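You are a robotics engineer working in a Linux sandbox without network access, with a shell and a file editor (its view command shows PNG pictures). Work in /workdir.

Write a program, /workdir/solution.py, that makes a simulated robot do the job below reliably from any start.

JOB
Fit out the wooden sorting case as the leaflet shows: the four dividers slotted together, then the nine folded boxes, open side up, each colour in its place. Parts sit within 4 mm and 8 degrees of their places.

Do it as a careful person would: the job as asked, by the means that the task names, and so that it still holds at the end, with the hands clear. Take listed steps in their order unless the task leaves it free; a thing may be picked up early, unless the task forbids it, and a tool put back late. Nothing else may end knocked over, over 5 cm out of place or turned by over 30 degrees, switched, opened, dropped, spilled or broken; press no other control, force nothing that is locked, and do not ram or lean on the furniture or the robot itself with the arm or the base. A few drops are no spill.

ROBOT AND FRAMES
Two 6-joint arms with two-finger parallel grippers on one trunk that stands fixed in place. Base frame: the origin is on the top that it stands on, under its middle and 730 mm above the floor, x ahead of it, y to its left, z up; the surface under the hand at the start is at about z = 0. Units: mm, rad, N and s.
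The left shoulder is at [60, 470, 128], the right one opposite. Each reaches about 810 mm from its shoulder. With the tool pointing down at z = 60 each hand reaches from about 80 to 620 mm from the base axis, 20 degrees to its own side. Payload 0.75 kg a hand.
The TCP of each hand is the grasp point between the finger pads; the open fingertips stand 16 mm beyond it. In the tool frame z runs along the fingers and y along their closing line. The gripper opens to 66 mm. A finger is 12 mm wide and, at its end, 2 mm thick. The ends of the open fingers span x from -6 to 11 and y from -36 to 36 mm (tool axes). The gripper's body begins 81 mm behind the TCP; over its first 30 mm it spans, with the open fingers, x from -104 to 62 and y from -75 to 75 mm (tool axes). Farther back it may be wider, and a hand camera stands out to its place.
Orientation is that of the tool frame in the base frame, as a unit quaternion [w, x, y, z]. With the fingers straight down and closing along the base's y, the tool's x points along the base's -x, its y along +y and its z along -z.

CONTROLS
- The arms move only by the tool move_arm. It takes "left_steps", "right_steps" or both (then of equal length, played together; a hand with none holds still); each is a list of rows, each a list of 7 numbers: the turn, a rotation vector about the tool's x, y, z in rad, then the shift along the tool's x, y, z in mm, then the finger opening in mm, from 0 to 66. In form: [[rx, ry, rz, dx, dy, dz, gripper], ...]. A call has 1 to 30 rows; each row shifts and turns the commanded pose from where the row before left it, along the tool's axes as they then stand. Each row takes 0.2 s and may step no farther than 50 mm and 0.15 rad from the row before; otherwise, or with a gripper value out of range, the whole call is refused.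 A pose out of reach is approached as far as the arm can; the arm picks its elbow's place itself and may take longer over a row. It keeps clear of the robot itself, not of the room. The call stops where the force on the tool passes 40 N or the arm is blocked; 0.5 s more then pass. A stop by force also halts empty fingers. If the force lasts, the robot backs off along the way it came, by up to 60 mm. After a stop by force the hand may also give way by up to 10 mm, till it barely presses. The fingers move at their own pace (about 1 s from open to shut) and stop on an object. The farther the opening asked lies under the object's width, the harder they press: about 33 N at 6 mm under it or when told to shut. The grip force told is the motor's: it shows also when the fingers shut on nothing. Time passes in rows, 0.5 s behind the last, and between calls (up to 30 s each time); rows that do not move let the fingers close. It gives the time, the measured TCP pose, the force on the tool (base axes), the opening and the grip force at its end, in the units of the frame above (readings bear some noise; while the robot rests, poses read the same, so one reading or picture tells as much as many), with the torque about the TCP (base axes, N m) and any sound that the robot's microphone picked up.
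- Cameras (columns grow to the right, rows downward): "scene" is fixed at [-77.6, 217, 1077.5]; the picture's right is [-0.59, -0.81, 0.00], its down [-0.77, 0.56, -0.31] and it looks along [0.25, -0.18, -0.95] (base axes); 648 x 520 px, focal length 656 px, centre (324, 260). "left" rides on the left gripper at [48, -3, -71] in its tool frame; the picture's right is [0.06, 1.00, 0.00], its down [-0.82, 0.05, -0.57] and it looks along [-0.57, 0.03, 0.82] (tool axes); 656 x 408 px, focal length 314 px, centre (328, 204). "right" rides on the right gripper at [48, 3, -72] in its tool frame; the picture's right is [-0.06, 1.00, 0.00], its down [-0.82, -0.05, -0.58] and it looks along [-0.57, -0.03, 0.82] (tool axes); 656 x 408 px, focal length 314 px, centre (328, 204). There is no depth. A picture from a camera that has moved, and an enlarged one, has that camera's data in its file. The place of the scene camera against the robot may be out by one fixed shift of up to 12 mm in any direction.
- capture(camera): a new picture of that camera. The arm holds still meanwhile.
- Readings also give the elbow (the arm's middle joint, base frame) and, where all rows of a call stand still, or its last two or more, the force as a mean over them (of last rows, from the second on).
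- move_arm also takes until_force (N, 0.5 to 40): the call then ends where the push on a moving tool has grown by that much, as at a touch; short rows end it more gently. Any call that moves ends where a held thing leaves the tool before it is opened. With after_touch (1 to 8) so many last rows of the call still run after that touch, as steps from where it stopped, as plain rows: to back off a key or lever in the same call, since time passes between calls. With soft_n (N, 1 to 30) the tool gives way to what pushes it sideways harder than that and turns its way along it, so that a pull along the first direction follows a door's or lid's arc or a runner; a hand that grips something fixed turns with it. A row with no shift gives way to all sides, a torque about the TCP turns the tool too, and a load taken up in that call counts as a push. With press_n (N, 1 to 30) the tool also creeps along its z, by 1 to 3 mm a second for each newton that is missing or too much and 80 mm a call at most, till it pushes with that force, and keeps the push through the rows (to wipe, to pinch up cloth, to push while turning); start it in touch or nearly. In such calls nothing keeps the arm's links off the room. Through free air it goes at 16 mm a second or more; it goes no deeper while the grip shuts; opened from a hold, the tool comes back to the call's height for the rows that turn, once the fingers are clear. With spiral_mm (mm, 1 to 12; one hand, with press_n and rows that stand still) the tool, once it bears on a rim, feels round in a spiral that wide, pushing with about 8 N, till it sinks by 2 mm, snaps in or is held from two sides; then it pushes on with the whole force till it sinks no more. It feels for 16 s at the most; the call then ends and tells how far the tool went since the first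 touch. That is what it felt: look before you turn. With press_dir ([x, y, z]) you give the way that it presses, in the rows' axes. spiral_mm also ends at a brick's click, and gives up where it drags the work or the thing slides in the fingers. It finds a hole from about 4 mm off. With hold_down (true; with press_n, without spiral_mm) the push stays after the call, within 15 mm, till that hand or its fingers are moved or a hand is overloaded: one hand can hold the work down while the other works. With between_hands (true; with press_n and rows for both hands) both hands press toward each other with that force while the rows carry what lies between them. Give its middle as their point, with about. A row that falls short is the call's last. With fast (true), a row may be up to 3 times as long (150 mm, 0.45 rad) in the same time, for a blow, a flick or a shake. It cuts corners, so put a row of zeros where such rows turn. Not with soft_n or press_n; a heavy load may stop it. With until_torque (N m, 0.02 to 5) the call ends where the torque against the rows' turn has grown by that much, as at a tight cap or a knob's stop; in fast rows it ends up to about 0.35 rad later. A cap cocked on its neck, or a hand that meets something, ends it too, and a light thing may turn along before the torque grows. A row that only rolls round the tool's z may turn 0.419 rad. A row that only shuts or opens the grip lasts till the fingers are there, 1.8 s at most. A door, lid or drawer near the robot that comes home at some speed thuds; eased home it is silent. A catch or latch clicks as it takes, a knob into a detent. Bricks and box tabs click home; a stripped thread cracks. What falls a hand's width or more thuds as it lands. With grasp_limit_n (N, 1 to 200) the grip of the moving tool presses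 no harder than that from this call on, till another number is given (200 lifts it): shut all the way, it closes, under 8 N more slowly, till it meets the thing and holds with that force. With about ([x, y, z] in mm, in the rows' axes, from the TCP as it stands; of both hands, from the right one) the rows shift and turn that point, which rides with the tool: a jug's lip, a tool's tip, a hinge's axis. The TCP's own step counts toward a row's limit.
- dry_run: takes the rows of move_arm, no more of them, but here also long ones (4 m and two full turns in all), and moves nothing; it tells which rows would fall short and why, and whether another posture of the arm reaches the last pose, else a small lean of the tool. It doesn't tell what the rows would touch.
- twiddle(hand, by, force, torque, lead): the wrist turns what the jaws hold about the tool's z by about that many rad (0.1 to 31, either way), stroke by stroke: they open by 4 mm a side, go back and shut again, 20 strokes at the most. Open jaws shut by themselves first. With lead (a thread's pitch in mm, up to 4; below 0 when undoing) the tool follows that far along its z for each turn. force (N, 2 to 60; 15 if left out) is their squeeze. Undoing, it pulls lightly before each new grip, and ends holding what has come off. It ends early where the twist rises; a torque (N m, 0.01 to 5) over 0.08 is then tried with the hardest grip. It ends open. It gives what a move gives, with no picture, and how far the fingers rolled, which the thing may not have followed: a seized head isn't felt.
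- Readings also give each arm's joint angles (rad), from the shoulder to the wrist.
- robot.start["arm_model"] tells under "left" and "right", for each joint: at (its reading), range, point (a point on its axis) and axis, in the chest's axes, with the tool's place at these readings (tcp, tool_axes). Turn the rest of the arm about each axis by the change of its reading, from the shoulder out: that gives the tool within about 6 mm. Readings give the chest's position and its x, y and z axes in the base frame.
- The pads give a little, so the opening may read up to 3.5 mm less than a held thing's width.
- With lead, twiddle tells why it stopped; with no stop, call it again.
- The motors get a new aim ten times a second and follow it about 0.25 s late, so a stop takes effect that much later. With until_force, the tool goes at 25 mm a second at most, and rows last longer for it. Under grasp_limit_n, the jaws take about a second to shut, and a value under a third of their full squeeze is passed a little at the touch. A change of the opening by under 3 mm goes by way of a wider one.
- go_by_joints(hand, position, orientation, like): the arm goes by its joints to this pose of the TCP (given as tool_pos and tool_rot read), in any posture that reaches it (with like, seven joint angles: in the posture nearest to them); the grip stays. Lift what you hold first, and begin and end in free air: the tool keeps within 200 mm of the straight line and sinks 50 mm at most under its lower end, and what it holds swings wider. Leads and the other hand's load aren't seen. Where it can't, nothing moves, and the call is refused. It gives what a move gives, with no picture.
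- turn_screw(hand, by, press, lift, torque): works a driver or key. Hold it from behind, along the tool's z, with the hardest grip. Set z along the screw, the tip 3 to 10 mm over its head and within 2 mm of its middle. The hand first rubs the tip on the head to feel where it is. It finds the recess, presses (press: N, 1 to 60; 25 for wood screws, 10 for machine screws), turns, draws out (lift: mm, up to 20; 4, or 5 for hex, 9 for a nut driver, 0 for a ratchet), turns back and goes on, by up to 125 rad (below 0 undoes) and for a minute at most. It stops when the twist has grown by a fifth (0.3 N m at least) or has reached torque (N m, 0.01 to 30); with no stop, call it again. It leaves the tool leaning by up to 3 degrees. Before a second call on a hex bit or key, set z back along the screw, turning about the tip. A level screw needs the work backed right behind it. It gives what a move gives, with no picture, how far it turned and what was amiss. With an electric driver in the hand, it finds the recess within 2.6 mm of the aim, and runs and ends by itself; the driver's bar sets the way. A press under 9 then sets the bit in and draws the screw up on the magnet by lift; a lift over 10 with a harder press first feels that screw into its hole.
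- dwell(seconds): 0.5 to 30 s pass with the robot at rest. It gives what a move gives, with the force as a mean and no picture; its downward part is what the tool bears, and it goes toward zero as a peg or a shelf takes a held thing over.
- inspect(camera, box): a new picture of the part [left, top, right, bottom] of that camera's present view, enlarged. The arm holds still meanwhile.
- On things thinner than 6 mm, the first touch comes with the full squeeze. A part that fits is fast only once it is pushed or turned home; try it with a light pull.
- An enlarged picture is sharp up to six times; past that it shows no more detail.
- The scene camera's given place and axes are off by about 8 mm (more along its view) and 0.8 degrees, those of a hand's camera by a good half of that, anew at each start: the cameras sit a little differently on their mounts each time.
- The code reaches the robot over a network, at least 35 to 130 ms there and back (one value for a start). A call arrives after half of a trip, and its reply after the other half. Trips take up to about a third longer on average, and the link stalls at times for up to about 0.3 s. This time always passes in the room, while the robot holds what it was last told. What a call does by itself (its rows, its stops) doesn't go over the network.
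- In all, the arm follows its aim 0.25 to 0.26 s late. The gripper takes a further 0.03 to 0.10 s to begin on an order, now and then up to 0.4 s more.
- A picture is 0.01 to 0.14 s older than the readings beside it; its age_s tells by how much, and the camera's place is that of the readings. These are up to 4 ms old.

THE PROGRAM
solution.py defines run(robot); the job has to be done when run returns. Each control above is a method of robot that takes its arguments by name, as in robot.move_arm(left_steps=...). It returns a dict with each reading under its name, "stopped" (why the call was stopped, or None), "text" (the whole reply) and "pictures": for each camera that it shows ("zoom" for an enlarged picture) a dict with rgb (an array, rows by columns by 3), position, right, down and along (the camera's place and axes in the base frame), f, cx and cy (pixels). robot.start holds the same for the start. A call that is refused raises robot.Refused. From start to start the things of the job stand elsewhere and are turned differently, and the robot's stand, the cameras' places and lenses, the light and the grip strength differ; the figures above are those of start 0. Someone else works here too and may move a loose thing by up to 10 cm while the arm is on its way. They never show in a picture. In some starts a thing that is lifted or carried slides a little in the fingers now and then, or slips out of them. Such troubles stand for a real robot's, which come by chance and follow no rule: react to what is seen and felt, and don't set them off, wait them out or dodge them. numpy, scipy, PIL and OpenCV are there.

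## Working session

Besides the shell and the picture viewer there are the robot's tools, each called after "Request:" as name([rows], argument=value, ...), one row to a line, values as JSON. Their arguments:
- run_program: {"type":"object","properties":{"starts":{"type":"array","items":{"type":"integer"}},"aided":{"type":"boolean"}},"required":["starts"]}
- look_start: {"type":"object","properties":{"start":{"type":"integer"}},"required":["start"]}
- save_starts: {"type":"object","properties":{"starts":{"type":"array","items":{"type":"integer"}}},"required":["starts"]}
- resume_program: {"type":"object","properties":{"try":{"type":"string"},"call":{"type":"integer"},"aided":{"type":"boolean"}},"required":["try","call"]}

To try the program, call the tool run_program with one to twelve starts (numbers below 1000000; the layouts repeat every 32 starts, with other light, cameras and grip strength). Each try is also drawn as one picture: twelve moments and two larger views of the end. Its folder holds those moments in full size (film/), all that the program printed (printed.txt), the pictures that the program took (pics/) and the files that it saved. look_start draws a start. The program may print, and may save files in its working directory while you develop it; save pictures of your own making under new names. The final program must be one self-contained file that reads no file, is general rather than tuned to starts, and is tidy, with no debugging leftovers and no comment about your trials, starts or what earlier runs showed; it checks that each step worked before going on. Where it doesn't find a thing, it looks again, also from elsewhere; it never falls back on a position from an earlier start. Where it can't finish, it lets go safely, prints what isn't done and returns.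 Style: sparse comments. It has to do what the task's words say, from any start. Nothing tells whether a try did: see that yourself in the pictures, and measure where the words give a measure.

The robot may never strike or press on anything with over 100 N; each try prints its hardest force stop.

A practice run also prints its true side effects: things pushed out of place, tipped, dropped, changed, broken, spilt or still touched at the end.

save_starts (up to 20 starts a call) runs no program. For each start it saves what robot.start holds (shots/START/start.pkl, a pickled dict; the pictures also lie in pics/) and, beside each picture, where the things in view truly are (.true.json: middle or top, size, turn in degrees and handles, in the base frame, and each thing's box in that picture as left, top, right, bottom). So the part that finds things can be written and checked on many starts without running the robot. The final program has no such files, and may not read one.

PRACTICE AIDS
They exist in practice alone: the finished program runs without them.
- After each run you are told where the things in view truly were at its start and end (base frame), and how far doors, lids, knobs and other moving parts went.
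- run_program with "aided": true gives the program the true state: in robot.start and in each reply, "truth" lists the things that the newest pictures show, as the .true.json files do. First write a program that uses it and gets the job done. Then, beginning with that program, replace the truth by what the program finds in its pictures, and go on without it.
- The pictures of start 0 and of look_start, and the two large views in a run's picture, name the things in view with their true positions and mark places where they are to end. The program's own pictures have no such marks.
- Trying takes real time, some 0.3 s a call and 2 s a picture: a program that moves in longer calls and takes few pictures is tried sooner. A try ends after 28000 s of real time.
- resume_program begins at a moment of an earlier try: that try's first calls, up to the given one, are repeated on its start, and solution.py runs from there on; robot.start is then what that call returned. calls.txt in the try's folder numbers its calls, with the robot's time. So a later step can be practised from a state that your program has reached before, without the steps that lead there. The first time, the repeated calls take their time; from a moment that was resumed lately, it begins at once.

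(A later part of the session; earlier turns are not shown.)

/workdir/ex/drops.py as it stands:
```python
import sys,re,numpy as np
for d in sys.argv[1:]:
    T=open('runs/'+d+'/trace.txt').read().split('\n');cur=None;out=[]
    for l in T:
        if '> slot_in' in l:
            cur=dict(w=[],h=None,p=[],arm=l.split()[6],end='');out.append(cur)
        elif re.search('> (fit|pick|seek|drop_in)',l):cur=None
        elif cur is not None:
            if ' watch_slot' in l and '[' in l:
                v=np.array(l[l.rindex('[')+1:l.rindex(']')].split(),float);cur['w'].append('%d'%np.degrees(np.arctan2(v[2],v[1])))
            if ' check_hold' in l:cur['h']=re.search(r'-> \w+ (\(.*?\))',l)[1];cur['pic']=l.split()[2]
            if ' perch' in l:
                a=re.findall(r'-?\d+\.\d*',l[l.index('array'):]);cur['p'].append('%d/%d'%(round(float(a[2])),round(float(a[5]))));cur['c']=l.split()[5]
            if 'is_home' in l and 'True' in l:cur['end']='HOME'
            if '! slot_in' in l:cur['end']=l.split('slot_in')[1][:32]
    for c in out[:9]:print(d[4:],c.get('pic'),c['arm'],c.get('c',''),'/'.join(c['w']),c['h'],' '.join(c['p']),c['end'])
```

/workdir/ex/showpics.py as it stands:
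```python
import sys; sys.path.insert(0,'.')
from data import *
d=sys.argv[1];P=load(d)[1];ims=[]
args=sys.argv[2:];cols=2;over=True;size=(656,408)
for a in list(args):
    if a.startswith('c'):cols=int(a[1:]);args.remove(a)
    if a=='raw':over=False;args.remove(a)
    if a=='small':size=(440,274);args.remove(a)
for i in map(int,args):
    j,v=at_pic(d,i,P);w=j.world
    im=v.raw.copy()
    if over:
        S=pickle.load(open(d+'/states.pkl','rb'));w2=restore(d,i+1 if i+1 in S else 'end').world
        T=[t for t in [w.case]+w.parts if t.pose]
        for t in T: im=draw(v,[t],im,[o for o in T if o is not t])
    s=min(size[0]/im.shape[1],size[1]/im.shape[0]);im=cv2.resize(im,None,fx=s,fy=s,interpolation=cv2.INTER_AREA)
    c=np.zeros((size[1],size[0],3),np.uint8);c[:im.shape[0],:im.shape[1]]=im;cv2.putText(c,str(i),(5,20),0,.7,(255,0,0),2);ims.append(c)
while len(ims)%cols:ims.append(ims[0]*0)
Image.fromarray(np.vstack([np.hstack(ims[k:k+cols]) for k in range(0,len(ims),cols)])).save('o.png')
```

View /workdir/o.png

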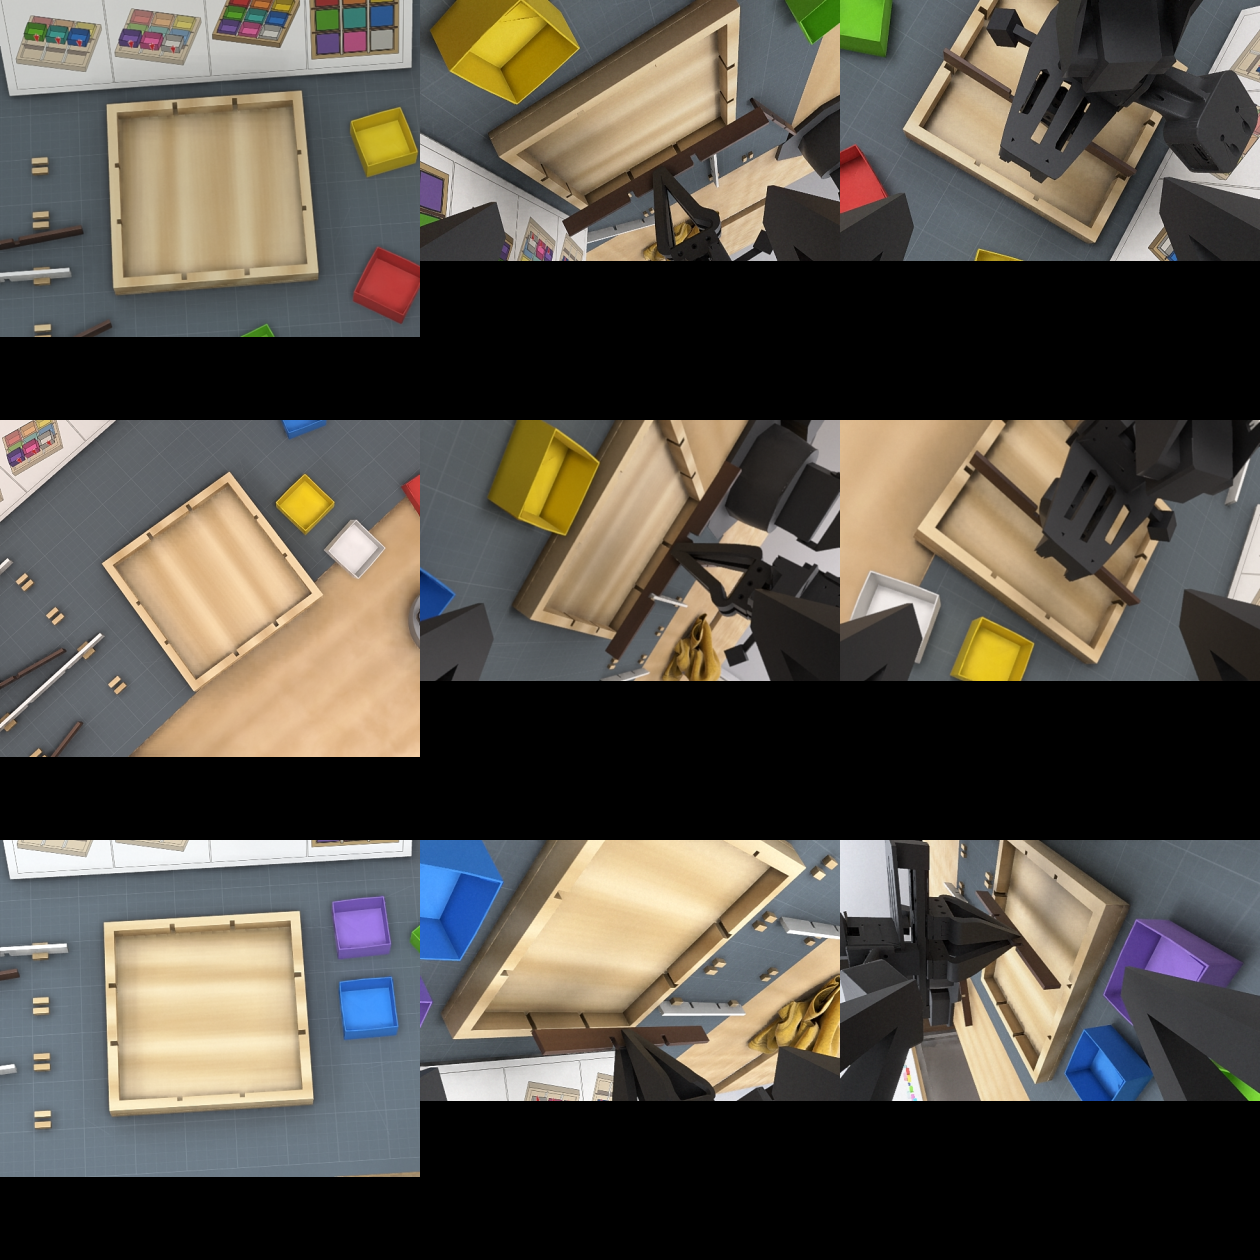

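```bash
cd /workdir && cat tr.sh; ./tr.sh 018_start2 '16,110p' | cut -c1-190
```

```text
#!/bin/bash
# tr.sh RUN [sed-range]
sed 's/ cpu[0-9]*//; s/ \. / /; s/ -> - / /; s/^ *//' runs/$1/trace.txt | cut -c1-140 | sed -n "${2:-p}"
76.4 c39 p15 case left (316.4 106.6 8.7 y3.2 t0) s0.91 n260
81.0 c42 p17 case scene (306.6 105.9 20.2 y93.3 t0) s0.88 n567
81.0 c42 p17 track red box -> True (467.8 -324.3 12.1 y35.2 t0) s0.84 n216
81.0 c42 p17 find red box -> True (467.8 -324.3 12.1 y35.2 t0)
81.0 c42 p17 track orange box -> True (499.7 -147.2 23.3 y0.3 t1) s0.81 n168
81.0 c42 p17 find orange box -> True (499.7 -147.2 23.3 y0.3 t1)
81.0 c42 p17 track yellow box -> True (303.6 -168.4 22.4 y58.3 t2) s0.80 n242
81.0 c42 p17 find yellow box -> True (303.6 -168.4 22.4 y58.3 t2)
81.0 c42 p17 track green box -> True (392.1 -137.9 22.5 y38.8 t2) s0.78 n138
81.0 c42 p17 find green box -> True (392.1 -137.9 22.5 y38.8 t2)
81.0 c42 p17 track teal box -> True (145.1 -236.3 18.3 y38.1 t10) s0.85 n164
81.0 c42 p17 find teal box -> True (145.1 -236.3 18.3 y38.1 t10)
81.0 c42 p17 track blue box -> True (318.6 -55.3 24.1 y4.7 t3) s0.81 n82
81.0 c42 p17 find blue box -> True (318.6 -55.3 24.1 y4.7 t3)
81.0 c42 p17 track purple box -> True (405.6 -50.1 25.1 y5.6 t3) s0.83 n144
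81.0 c42 p17 find purple box -> True (405.6 -50.1 25.1 y5.6 t3)
81.0 c42 p17 track pink box -> True (283.4 -342.2 12.2 y80.7 t0) s0.81 n205
81.0 c42 p17 find pink box -> True (283.4 -342.2 12.2 y80.7 t0)
81.0 c42 p17 track white box -> True (168.6 -140.3 19.1 y68.8 t2) s0.74 n209
81.0 c42 p17 find white box -> True (168.6 -140.3 19.1 y68.8 t2)
81.0 c42 p17 track dark divider -> True (344.7 394.9 15.6 y99.8 t0) s0.78 n336
81.0 c42 p17 find dark divider -> True (344.7 394.9 15.6 y99.8 t0)
81.0 c42 p17 track dark divider -> True (105.0 329.3 11.0 y32.5 t3) s0.76 n158
81.0 c42 p17 find dark divider -> True (105.0 329.3 11.0 y32.5 t3)
81.0 c42 p17 track white divider -> True (382.9 343.7 17.0 y93.2 t0) s0.74 n330
81.0 c42 p17 find white divider -> True (382.9 343.7 17.0 y93.2 t0)
81.0 c42 p17 track white divider -> True (245.7 390.0 17.4 y98.4 t1) s0.71 n219
81.0 c42 p17 find white divider -> True (245.7 390.0 17.4 y98.4 t1)
81.0 c42 p17 get_bearings -> True []
81.0 c42 p17 > fit dark divider
81.0 c42 p17 > pick dark divider .
81.0 c42 p17 route dark divider -> plan 1.6 left g0.7 open16 (347.0 108.6 23.0 y93.2 t0) 
81.0 c42 p17 > locate dark divider left
106.0 c44 p18 track dark divider -> True (345.5 395.5 16.3 y99.8 t0) s0.77 n175
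106.0 c44 p18 route dark divider -> plan 1.6 left g0.7 open16 (347.0 108.6 23.0 y93.2 t0) 
110.0 c46 p19 track dark divider -> True (345.3 395.0 16.2 y99.9 t0) s0.79 n357
112.0 c47 p19 settle left (348.1 378.8 53.8 y99.9 t180) [-0.6  0.8 -0.2]
113.6 c48 p19 slide left (348.1 378.8 29.8 y99.9 t180) [-0.   0.5  0.6]
115.4 c49 p19 shut left dark divider 4.0 w3.5 (15.9 -0.0 14.1 y0.0 t180)
117.8 c50 p19 slide left (347.5 380.2 94.3 y99.9 t180) 10 [0.4 0.3 0.2]
117.8 c50 p19 > slot_in left (0.0 30.7 14.0 y180.0 t0)
122.9 c52 p19 watch_slot left (347.0 108.6 23.0 y93.2 t0) [-297.   193.   181.8]
122.9 c53 p20 case right (316.8 106.0 8.0 y-86.9 t0) s0.88 n196
122.9 c54 p21 case right (316.9 105.8 7.9 y-86.9 t0) s0.83 n490
122.9 c55 p22 case scene (316.6 106.8 9.5 y-86.8 t1) s0.88 n470
122.9 c55 p22 check_hold left -> True (14.3 1.7 11.9 y0.1 t179) in case (0.7 30.1 73.4 y179.8 t0) 2 views s0.26 n311
125.0 c56 p22 settle left (346.4 93.2 60.8 y93.2 t180) [0.7 0.9 0. ]
125.0 c57 p23 case right (316.9 105.8 8.0 y-86.9 t0) s0.83 n519
125.0 c58 p24 case scene (316.6 106.8 9.5 y-86.8 t1) s0.88 n453
131.4 c59 p24 watch_slot left (347.4 107.6 22.0 y93.1 t0) [-258.9 -132.3  154.1]
131.4 c60 p25 case right (316.7 107.6 8.6 y-86.8 t0) s0.85 n450
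131.4 c61 p26 case scene (316.6 106.8 9.6 y-86.8 t1) s0.88 n453
131.4 c61 p26 check_hold left -> True (15.0 0.4 14.3 y-0.0 t179) in case (-1.4 30.0 38.6 y-179.6 t1) 3 views s0.68 n371
133.5 c62 p26 settle left (347.8 92.4 55.1 y93.1 t179) 3 [0.3 0.  0.5]
133.5 c63 p27 case right (316.7 107.7 8.6 y-86.8 t0) s0.85 n427
133.5 c64 p28 case scene (316.6 106.8 9.6 y-86.8 t1) s0.88 n449
133.5 c64 p28 check_hold left -> True (15.1 0.5 13.9 y0.0 t179) in case (-0.1 31.1 34.0 y179.8 t0) 3 views s0.71 n357
168.9 c84 p28 settle left (347.6 92.2 54.7 y93.1 t179) 20 [ 0.5 -0.3  0. ]
168.9 c85 p29 case right (316.3 107.5 8.8 y-86.8 t0) s0.84 n428
168.9 c86 p30 case scene (316.6 106.8 9.6 y-86.8 t1) s0.88 n448
168.9 c86 p30 check_hold left -> True (15.3 0.6 14.0 y-0.0 t179) in case (0.2 31.2 32.9 y-179.9 t0) 3 views s0.70 n351
204.2 c106 p30 settle left (347.6 92.1 54.8 y93.1 t179) 20 [ 0.2 -0.1  1.7]
204.2 c107 p31 case right (316.3 107.7 8.3 y-86.8 t0) s0.84 n431
204.2 c108 p32 case scene (316.6 106.8 9.6 y-86.8 t1) s0.88 n449
204.2 c108 p32 check_hold left -> True (15.2 0.6 14.0 y0.1 t179) in case (0.3 30.9 34.6 y179.7 t0) 3 views s0.70 n361
209.8 c111 p32 settle left (347.6 92.1 54.7 y93.2 t179) 20 [-0.  -0.3 -0.2]
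209.8 c112 p33 case right (316.3 107.7 8.3 y-86.8 t0) s0.84 n425
209.8 c113 p34 case scene (316.6 106.8 9.6 y-86.8 t1) s0.88 n447
209.8 c113 p34 check_hold left -> True (15.2 0.6 14.0 y0.1 t179) in case (0.4 30.7 32.8 y180.0 t0) 3 views s0.70 n354
211.4 c115 p35 case right (316.3 107.6 8.3 y-86.8 t0) s0.84 n422
211.4 c116 p36 case scene (316.6 106.8 9.5 y-86.7 t1) s0.89 n445
211.4 c116 p36 perch dark divider (347.4 107.6 22.0 y93.1 t0) -> True ('s0.76 n203', array([[ 0.1, -0.1, -0.4],       [ 0.1,  0.6,  0.1]]))
211.4 c116 p36 is_home dark divider -> True (0.0 30.7 14.0 y-180.0 t0)
215.1 c118 p36 slide left (347.0 91.7 117.3 y93.3 t179) 10 [-0.2 -0.  -1.9]
215.1 c118 p36 > look_over .
223.8 c121 p37 > locate case
231.7 c124 p38 case left (315.8 106.8 8.4 y-86.8 t0) s0.81 n416
231.7 c125 p39 case scene (316.3 106.8 9.0 y-86.8 t0) s0.89 n732
231.7 c125 p39 case left (315.8 106.9 8.5 y-86.7 t0) s0.83 n618
231.7 c125 p39 perch dark divider (346.4 108.5 22.3 y-86.8 t0) -> True ('s0.78 n361', array([[-0.4, -0.3, -0.1],       [-0.4,  0.4, -0.4]]))
231.7 c125 p39 is_home dark divider -> True (0.0 30.7 14.0 y-0.0 t0)
231.7 c125 p39 > fit dark divider
231.7 c125 p39 > pick dark divider .
231.7 c125 p39 route dark divider -> plan 3.5 left g1.9 open16 (285.2 105.1 22.4 y93.2 t0) 
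231.7 c125 p39 > locate dark divider left
235.8 c127 p40 track dark divider -> True (105.7 330.8 14.5 y32.0 t4) s0.88 n179
235.8 c127 p40 route dark divider -> plan 3.5 left g1.9 open16 (285.2 105.1 22.4 y93.2 t0) 
239.9 c129 p41 track dark divider -> True (106.0 330.4 14.9 y32.0 t4) s0.82 n391
246.9 c133 p41 settle left (87.0 318.5 50.7 y32.0 t158) [ 0.9 -1.2  1.4]
248.7 c134 p41 slide left (87.0 318.5 26.7 y32.0 t158) [-0.4  0.5  1.2]
250.5 c135 p41 shut left dark divider 4.0 w3.5 (15.9 0.0 20.5 y0.0 t162)
252.9 c136 p41 slide left (87.1 319.8 91.9 y31.9 t158) 10 [-0.2  0.9  0.8]
252.9 c136 p41 > slot_in left (0.0 -30.7 14.0 y180.0 t0)
258.9 c138 p41 watch_slot left (285.2 105.1 22.4 y93.2 t0) [-297.9  193.4  181.1]
258.9 c139 p42 case right (316.9 105.7 7.1 y-86.9 t0) s0.82 n292
```

```bash
cd /workdir && grep -n -B8 -A14 "! drop_in" runs/018_start2/trace.txt runs/018_start10/trace.txt -h | cut -c1-190; python ex/drops.py 018_start2 018_start10 018_start11 018_start25
```

```text
482- 843.0 c499 p147 cpu67 settle right (256.6 42.7 77.9 y3.6 t177) . 8 -> - [ 0.1  0.3 -0.3]
483- 843.0 c500 p148 cpu67 check_hold right . -> True (2.3 0.0 17.4 y-89.6 t177) in case (61.2 -61.3 51.9 y-179.9 t0) 1 views s0.81 n299
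484- 843.0 c500 p148 cpu67 case right (315.9 106.9 8.5 y-86.7 t0) s0.87 n144
485- 845.0 c501 p148 cpu67 slide right (256.4 42.5 47.7 y3.7 t177) -> - [-0.   0.7  1.7]
486- 848.0 c503 p148 cpu67 slide right (256.3 45.5 114.1 y3.9 t177) 10 -> - [1.6 0.8 1.5]
487- 849.0 c505 p149 cpu67 case right (316.2 107.0 8.9 y-86.9 t0) s0.89 n275
488- 849.0 c505 p149 cpu67 perch white box (258.3 42.3 28.0 y93.1 t0) . -> True ('s0.69 n70', array([[ 8. ,  2.6,  1. ],       [ 5.5,  1.7, 17.1]]))
489- 849.0 c505 p149 cpu67 is_home white box -> False (58.6 -63.4 27.9 y179.0 t18)
490: 849.0 c505 p149 cpu67 ! drop_in the white box is not seen to sit in its cell
491- 849.0 c505 p149 cpu67 > recover white box
492- 849.0 c505 p149 cpu67 > seek white box
493- 849.0 c505 p149 cpu67 > look_over .
494- 855.1 c508 p150 cpu67 > locate case
495- 861.5 c510 p151 cpu67 case left (316.1 106.7 8.5 y-86.8 t0) s0.84 n347
496- 861.5 c511 p152 cpu67 case scene (316.4 106.7 9.2 y-86.7 t0) s0.92 n1102
497- 861.5 c511 p152 cpu67 case left (316.0 106.8 8.4 y-86.8 t0) s0.86 n497
498- 861.5 c511 p152 cpu67 perch white box (258.2 42.2 28.3 y-86.8 t0) . -> True ('s0.77 n86', array([[0.4, 0.4, 0.3],       [0.4, 0.5, 0.2]]))
499- 861.5 c511 p152 cpu67 is_home white box -> True (61.8 -60.9 19.5 y-0.0 t0)
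500- 861.5 c511 p152 cpu67 > look_over .
501- 869.0 c514 p153 cpu67 > locate case
502- 875.5 c516 p154 cpu67 case left (315.9 106.3 8.5 y-86.9 t0) s0.82 n372
503- 875.5 c517 p155 cpu68 case scene (316.4 106.7 9.2 y-86.7 t0) s0.92 n1131
504- 875.5 c517 p155 cpu68 case left (316.3 106.7 8.2 y-86.8 t0) s0.86 n486
--
232- 388.8 c213 p91 cpu49 settle left (296.3 136.4 76.4 y-0.1 t171) . 8 -> - [-0.7 -0.9 -0.1]
233- 388.8 c214 p92 cpu50 check_hold left . -> True (5.7 -0.1 17.5 y-90.8 t170) in case (-62.1 60.4 51.7 y91.0 t2) 1 views s0.42 n277
234- 388.8 c214 p92 cpu50 case left (365.6 74.3 8.2 y-0.4 t0) s0.94 n207
235- 391.4 c215 p92 cpu50 slide left (296.2 136.0 46.3 y-1.2 t171) -> - [ 1.1 -0.5  3.1]
236- 395.3 c217 p92 cpu50 slide left (297.0 135.0 114.2 y-0.9 t170) 10 -> - [ 0.2 -0.1 -0.5]
237- 396.8 c219 p93 cpu50 case left (365.5 74.3 8.5 y-0.4 t0) s0.91 n327
238- 396.8 c219 p93 cpu50 perch red box (304.7 136.1 28.2 y89.6 t0) . -> True ('s0.94 n56', array([[-0.7,  5.1,  8.6],       [-0.7,  5. ,  8.5]]))
239- 396.8 c219 p93 cpu50 is_home red box -> False (-62.3 60.6 27.4 y90.0 t18)
240: 396.8 c219 p93 cpu50 ! drop_in the red box is not seen to sit in its cell
241- 396.8 c219 p93 cpu50 > recover red box
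242- 396.8 c219 p93 cpu50 > seek red box
243- 396.8 c219 p93 cpu50 > look_over .
244- 403.1 c222 p94 cpu50 > locate case
245- 406.4 c224 p95 cpu50 case left (365.6 73.7 8.5 y-0.5 t0) s0.91 n608
246- 406.4 c225 p96 cpu50 case scene (365.8 74.0 8.4 y-0.5 t0) s0.89 n1263
247- 406.4 c225 p96 cpu50 case left (365.5 73.8 8.6 y-0.5 t0) s0.92 n928
248- 406.4 c225 p96 cpu50 perch red box (304.8 135.6 28.0 y-0.5 t0) . -> True ('s0.93 n128', array([[-3.6, -0.4, 16.7],       [-6.3, -0.5,  0.1]]))
249- 406.4 c225 p96 cpu50 is_home red box -> False (-62.1 61.0 27.2 y-0.1 t18)
250- 406.4 c225 p96 cpu50 > locate case
251- 415.4 c228 p97 cpu50 case left (365.6 73.7 8.6 y-0.5 t0) s0.93 n650
252- 415.4 c229 p98 cpu51 case scene (365.8 74.0 8.4 y-0.5 t0) s0.89 n1264
253- 415.4 c229 p98 cpu51 case left (365.5 73.8 8.6 y-0.5 t0) s0.92 n930
254- 415.4 c229 p98 cpu51 case left (365.5 73.7 8.5 y-0.5 t0) s0.93 n969
start2 p34 left dark 43/130 (15.2 0.6 14.0 y0.1 t179) 0/0 0/0 HOME
start2 p52 left dark 43/131 (12.0 1.1 24.3 y0.0 t158) 8/-4 9/-4  the dark divider did not slide 
start2 p65 left dark 43/131 (15.0 0.9 18.7 y-0.1 t152) -2/-1 -1/0 0/0 HOME
start2 p85 left white 152/111 (1.7 0.0 13.3 y-180.0 t180) 0/-2 0/0 HOME
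start2 p103 left white 27/68 (15.9 -0.3 11.1 y-0.0 t180) 0/0 0/0 HOME
start10 p30 left dark 27/68 (3.1 0.7 12.0 y-0.0 t180) -1/0 0/0 HOME
start10 p48 left dark 27/68 (3.1 0.7 12.1 y-0.1 t180) -1/0 0/0 HOME
start10 p66 left white 31/134 (3.5 0.7 10.5 y-0.0 t180) 0/0 0/0 HOME
start10 p84 left white 30/133 (5.5 1.6 11.0 y-0.0 t180) 0/-1 0/0 HOME
start11 p29 left dark 152/121 (5.0 -0.1 10.0 y0.3 t179) 0/2 0/0 HOME
start11 p49 left dark 28/58 (2.7 0.7 10.5 y-0.0 t180) -2/0 0/0 HOME
start11 p67 left white 143/47 (2.0 -0.7 11.8 y179.8 t180) 0/0 -1/-1 HOME
start11 p85 left white 143/46 (2.5 -0.5 12.5 y179.9 t179) 0/0 0/0 HOME
start25 p30 left dark 152/120 (17.7 -0.7 11.6 y-0.3 t180) -2/0 0/0 HOME
start25 p48 left dark 152/147 (52.1 0.3 33.2 y179.7 t159) 0/0 0/0 HOME
start25 p68 left white 138/138 (4.4 -1.3 16.3 y0.3 t180) 0/0 0/0 HOME
start25 p86 left white 138/138 (4.8 -1.7 14.6 y0.3 t180) 0/-1 0/0 HOME
```

```bash
cd /workdir && ./tr.sh 018_start10 '218,290p' | grep -v " case \(scene\|left\|right\) " | cut -c1-170; python ex/showpics.py runs/018_start10 90 91 92 93 95 96
```

```text
371.1 c204 p89 perch white divider (335.1 74.2 22.9 y89.5 t0) -> True ('s0.76 n439', array([[ 0.4, -0.5, -0.2],       [ 0.4, -0. , -0. ]]))
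371.1 c204 p89 is_home white divider -> True (-30.7 -0.0 14.0 y90.0 t0)
371.1 c204 p89 > fit red box
371.1 c204 p89 > pick red box .
371.1 c204 p89 route red box -> plan 4.3 left g0.6 open66 (305.0 135.8 28.2 y89.5 t0) 
375.7 c206 p90 track red box -> True (248.7 -94.6 24.8 y58.2 t3) s0.74 n242
377.8 c207 p90 settle left (243.4 -89.2 68.6 y-31.2 t166) [0.4 0.1 0.5]
379.7 c208 p90 slide left (242.9 -90.0 44.6 y-31.2 t166) [ 0.  -0.3  0.4]
381.7 c209 p90 shut left red box 53.0 w52.5 (2.3 -0.0 21.2 y-90.0 t168)
384.1 c210 p90 slide left (242.8 -86.6 104.5 y-31.0 t167) 10 [-2.6 -0.7 -4.7]
384.1 c210 p90 > drop_in left (-61.3 61.3 19.5 y90.0 t0)
386.2 c212 p91 check_hold left -> True (5.8 -0.1 16.8 y-89.8 t171) in case (-57.9 59.9 79.9 y89.9 t2) 1 views s0.40 n274
388.8 c213 p91 settle left (296.3 136.4 76.4 y-0.1 t171) 8 [-0.7 -0.9 -0.1]
388.8 c214 p92 check_hold left -> True (5.7 -0.1 17.5 y-90.8 t170) in case (-62.1 60.4 51.7 y91.0 t2) 1 views s0.42 n277
391.4 c215 p92 slide left (296.2 136.0 46.3 y-1.2 t171) [ 1.1 -0.5  3.1]
395.3 c217 p92 slide left (297.0 135.0 114.2 y-0.9 t170) 10 [ 0.2 -0.1 -0.5]
396.8 c219 p93 perch red box (304.7 136.1 28.2 y89.6 t0) -> True ('s0.94 n56', array([[-0.7,  5.1,  8.6],       [-0.7,  5. ,  8.5]]))
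396.8 c219 p93 is_home red box -> False (-62.3 60.6 27.4 y90.0 t18)
396.8 c219 p93 ! drop_in the red box is not seen to sit in its cell
396.8 c219 p93 > recover red box
396.8 c219 p93 > seek red box
396.8 c219 p93 > look_over .
403.1 c222 p94 > locate case
406.4 c225 p96 perch red box (304.8 135.6 28.0 y-0.5 t0) -> True ('s0.93 n128', array([[-3.6, -0.4, 16.7],       [-6.3, -0.5,  0.1]]))
406.4 c225 p96 is_home red box -> False (-62.1 61.0 27.2 y-0.1 t18)
406.4 c225 p96 > locate case
415.4 c229 p98 perch red box (304.9 135.7 27.9 y-0.5 t0) -> True ('s0.94 n202', array([[-3.7, -0.5, 16.9],       [-6.5, -0.5, -0. ]]))
415.4 c229 p98 is_home red box -> False (-62.1 60.9 27.2 y0.0 t19)
415.4 c229 p98 > locate case
417.0 c232 p100 perch red box (305.0 136.0 28.1 y-0.5 t0) -> True ('s0.95 n278', array([[-3.7, -0.5, 17.1],       [-6.6, -0.4, -0.1]]))
417.0 c232 p100 is_home red box -> False (-62.1 60.9 27.3 y0.1 t19)
417.0 c232 p100 > pick red box .
417.0 c232 p100 route red box -> plan 1.9 left g0.0 open66 (305.0 136.0 28.1 y-0.5 t0) 
421.8 c234 p101 track red box -> True (305.7 135.3 37.8 y0.2 t20) s0.82 n135
427.6 c237 p101 settle left (309.5 136.9 82.7 y0.2 t160) [ 0.1 -0.8 -0.8]
429.2 c238 p101 slide left (309.5 136.1 58.8 y0.2 t160) [-0.6 -0.4 -0.1]
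431.1 c239 p101 shut left red box 53.0 w52.2 (3.9 -0.0 20.7 y0.0 t180)
433.5 c240 p101 slide left (308.1 137.6 121.9 y0.1 t160) 10 [-1.7 -1.1 -0.5]
433.5 c240 p101 > drop_in left (-61.3 61.3 19.5 y0.0 t0)
434.8 c242 p102 check_hold left -> True (3.0 -0.6 22.5 y0.2 t178) in case (-63.6 60.2 73.6 y-0.3 t2) 1 views s0.72 n289
436.9 c243 p102 settle left (302.2 136.5 83.6 y-0.2 t177) 8 [-0.8 -0.1  1.4]
436.9 c244 p103 check_hold left -> True (2.0 -0.4 22.9 y-0.1 t178) in case (-63.5 60.9 53.5 y0.2 t1) 1 views s0.72 n289
439.1 c245 p103 slide left (302.9 136.4 53.5 y-0.6 t178) [-0.1  0.1 -0.5]
442.9 c247 p103 slide left (303.1 138.5 118.0 y-0.4 t178) 10 [-2.1 -0.2 -1.1]
444.4 c249 p104 perch red box (304.5 136.1 28.0 y-0.4 t0) -> True ('s0.91 n61', array([[ 0.3, -0.2,  0.3],       [ 0.3, -0.6, -0.2]]))
444.4 c249 p104 is_home red box -> True (-60.9 61.0 19.5 y0.0 t0)
444.4 c249 p104 > fit orange box
444.4 c249 p104 > pick orange box .
444.4 c249 p104 route orange box -> plan 3.6 right g0.0 open66 (200.0 -40.0 22.5 y0.0 t0) 
451.6 c251 p105 track orange box -> True (474.4 -186.1 21.2 y-0.9 t0) s0.83 n189
453.7 c252 p105 settle right (471.1 -186.0 66.2 y-0.9 t180) [-1.  -0.4  1.9]
455.6 c253 p105 slide right (471.1 -186.0 42.2 y-0.9 t180) [-0.8 -0.4  1.6]
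457.4 c254 p105 shut right orange box 53.0 w52.2 (4.2 -0.0 22.6 y-0.0 t180)
459.8 c255 p105 slide right (469.2 -187.1 104.4 y-0.8 t179) 10 [-0.9 -2.  -0.5]
```

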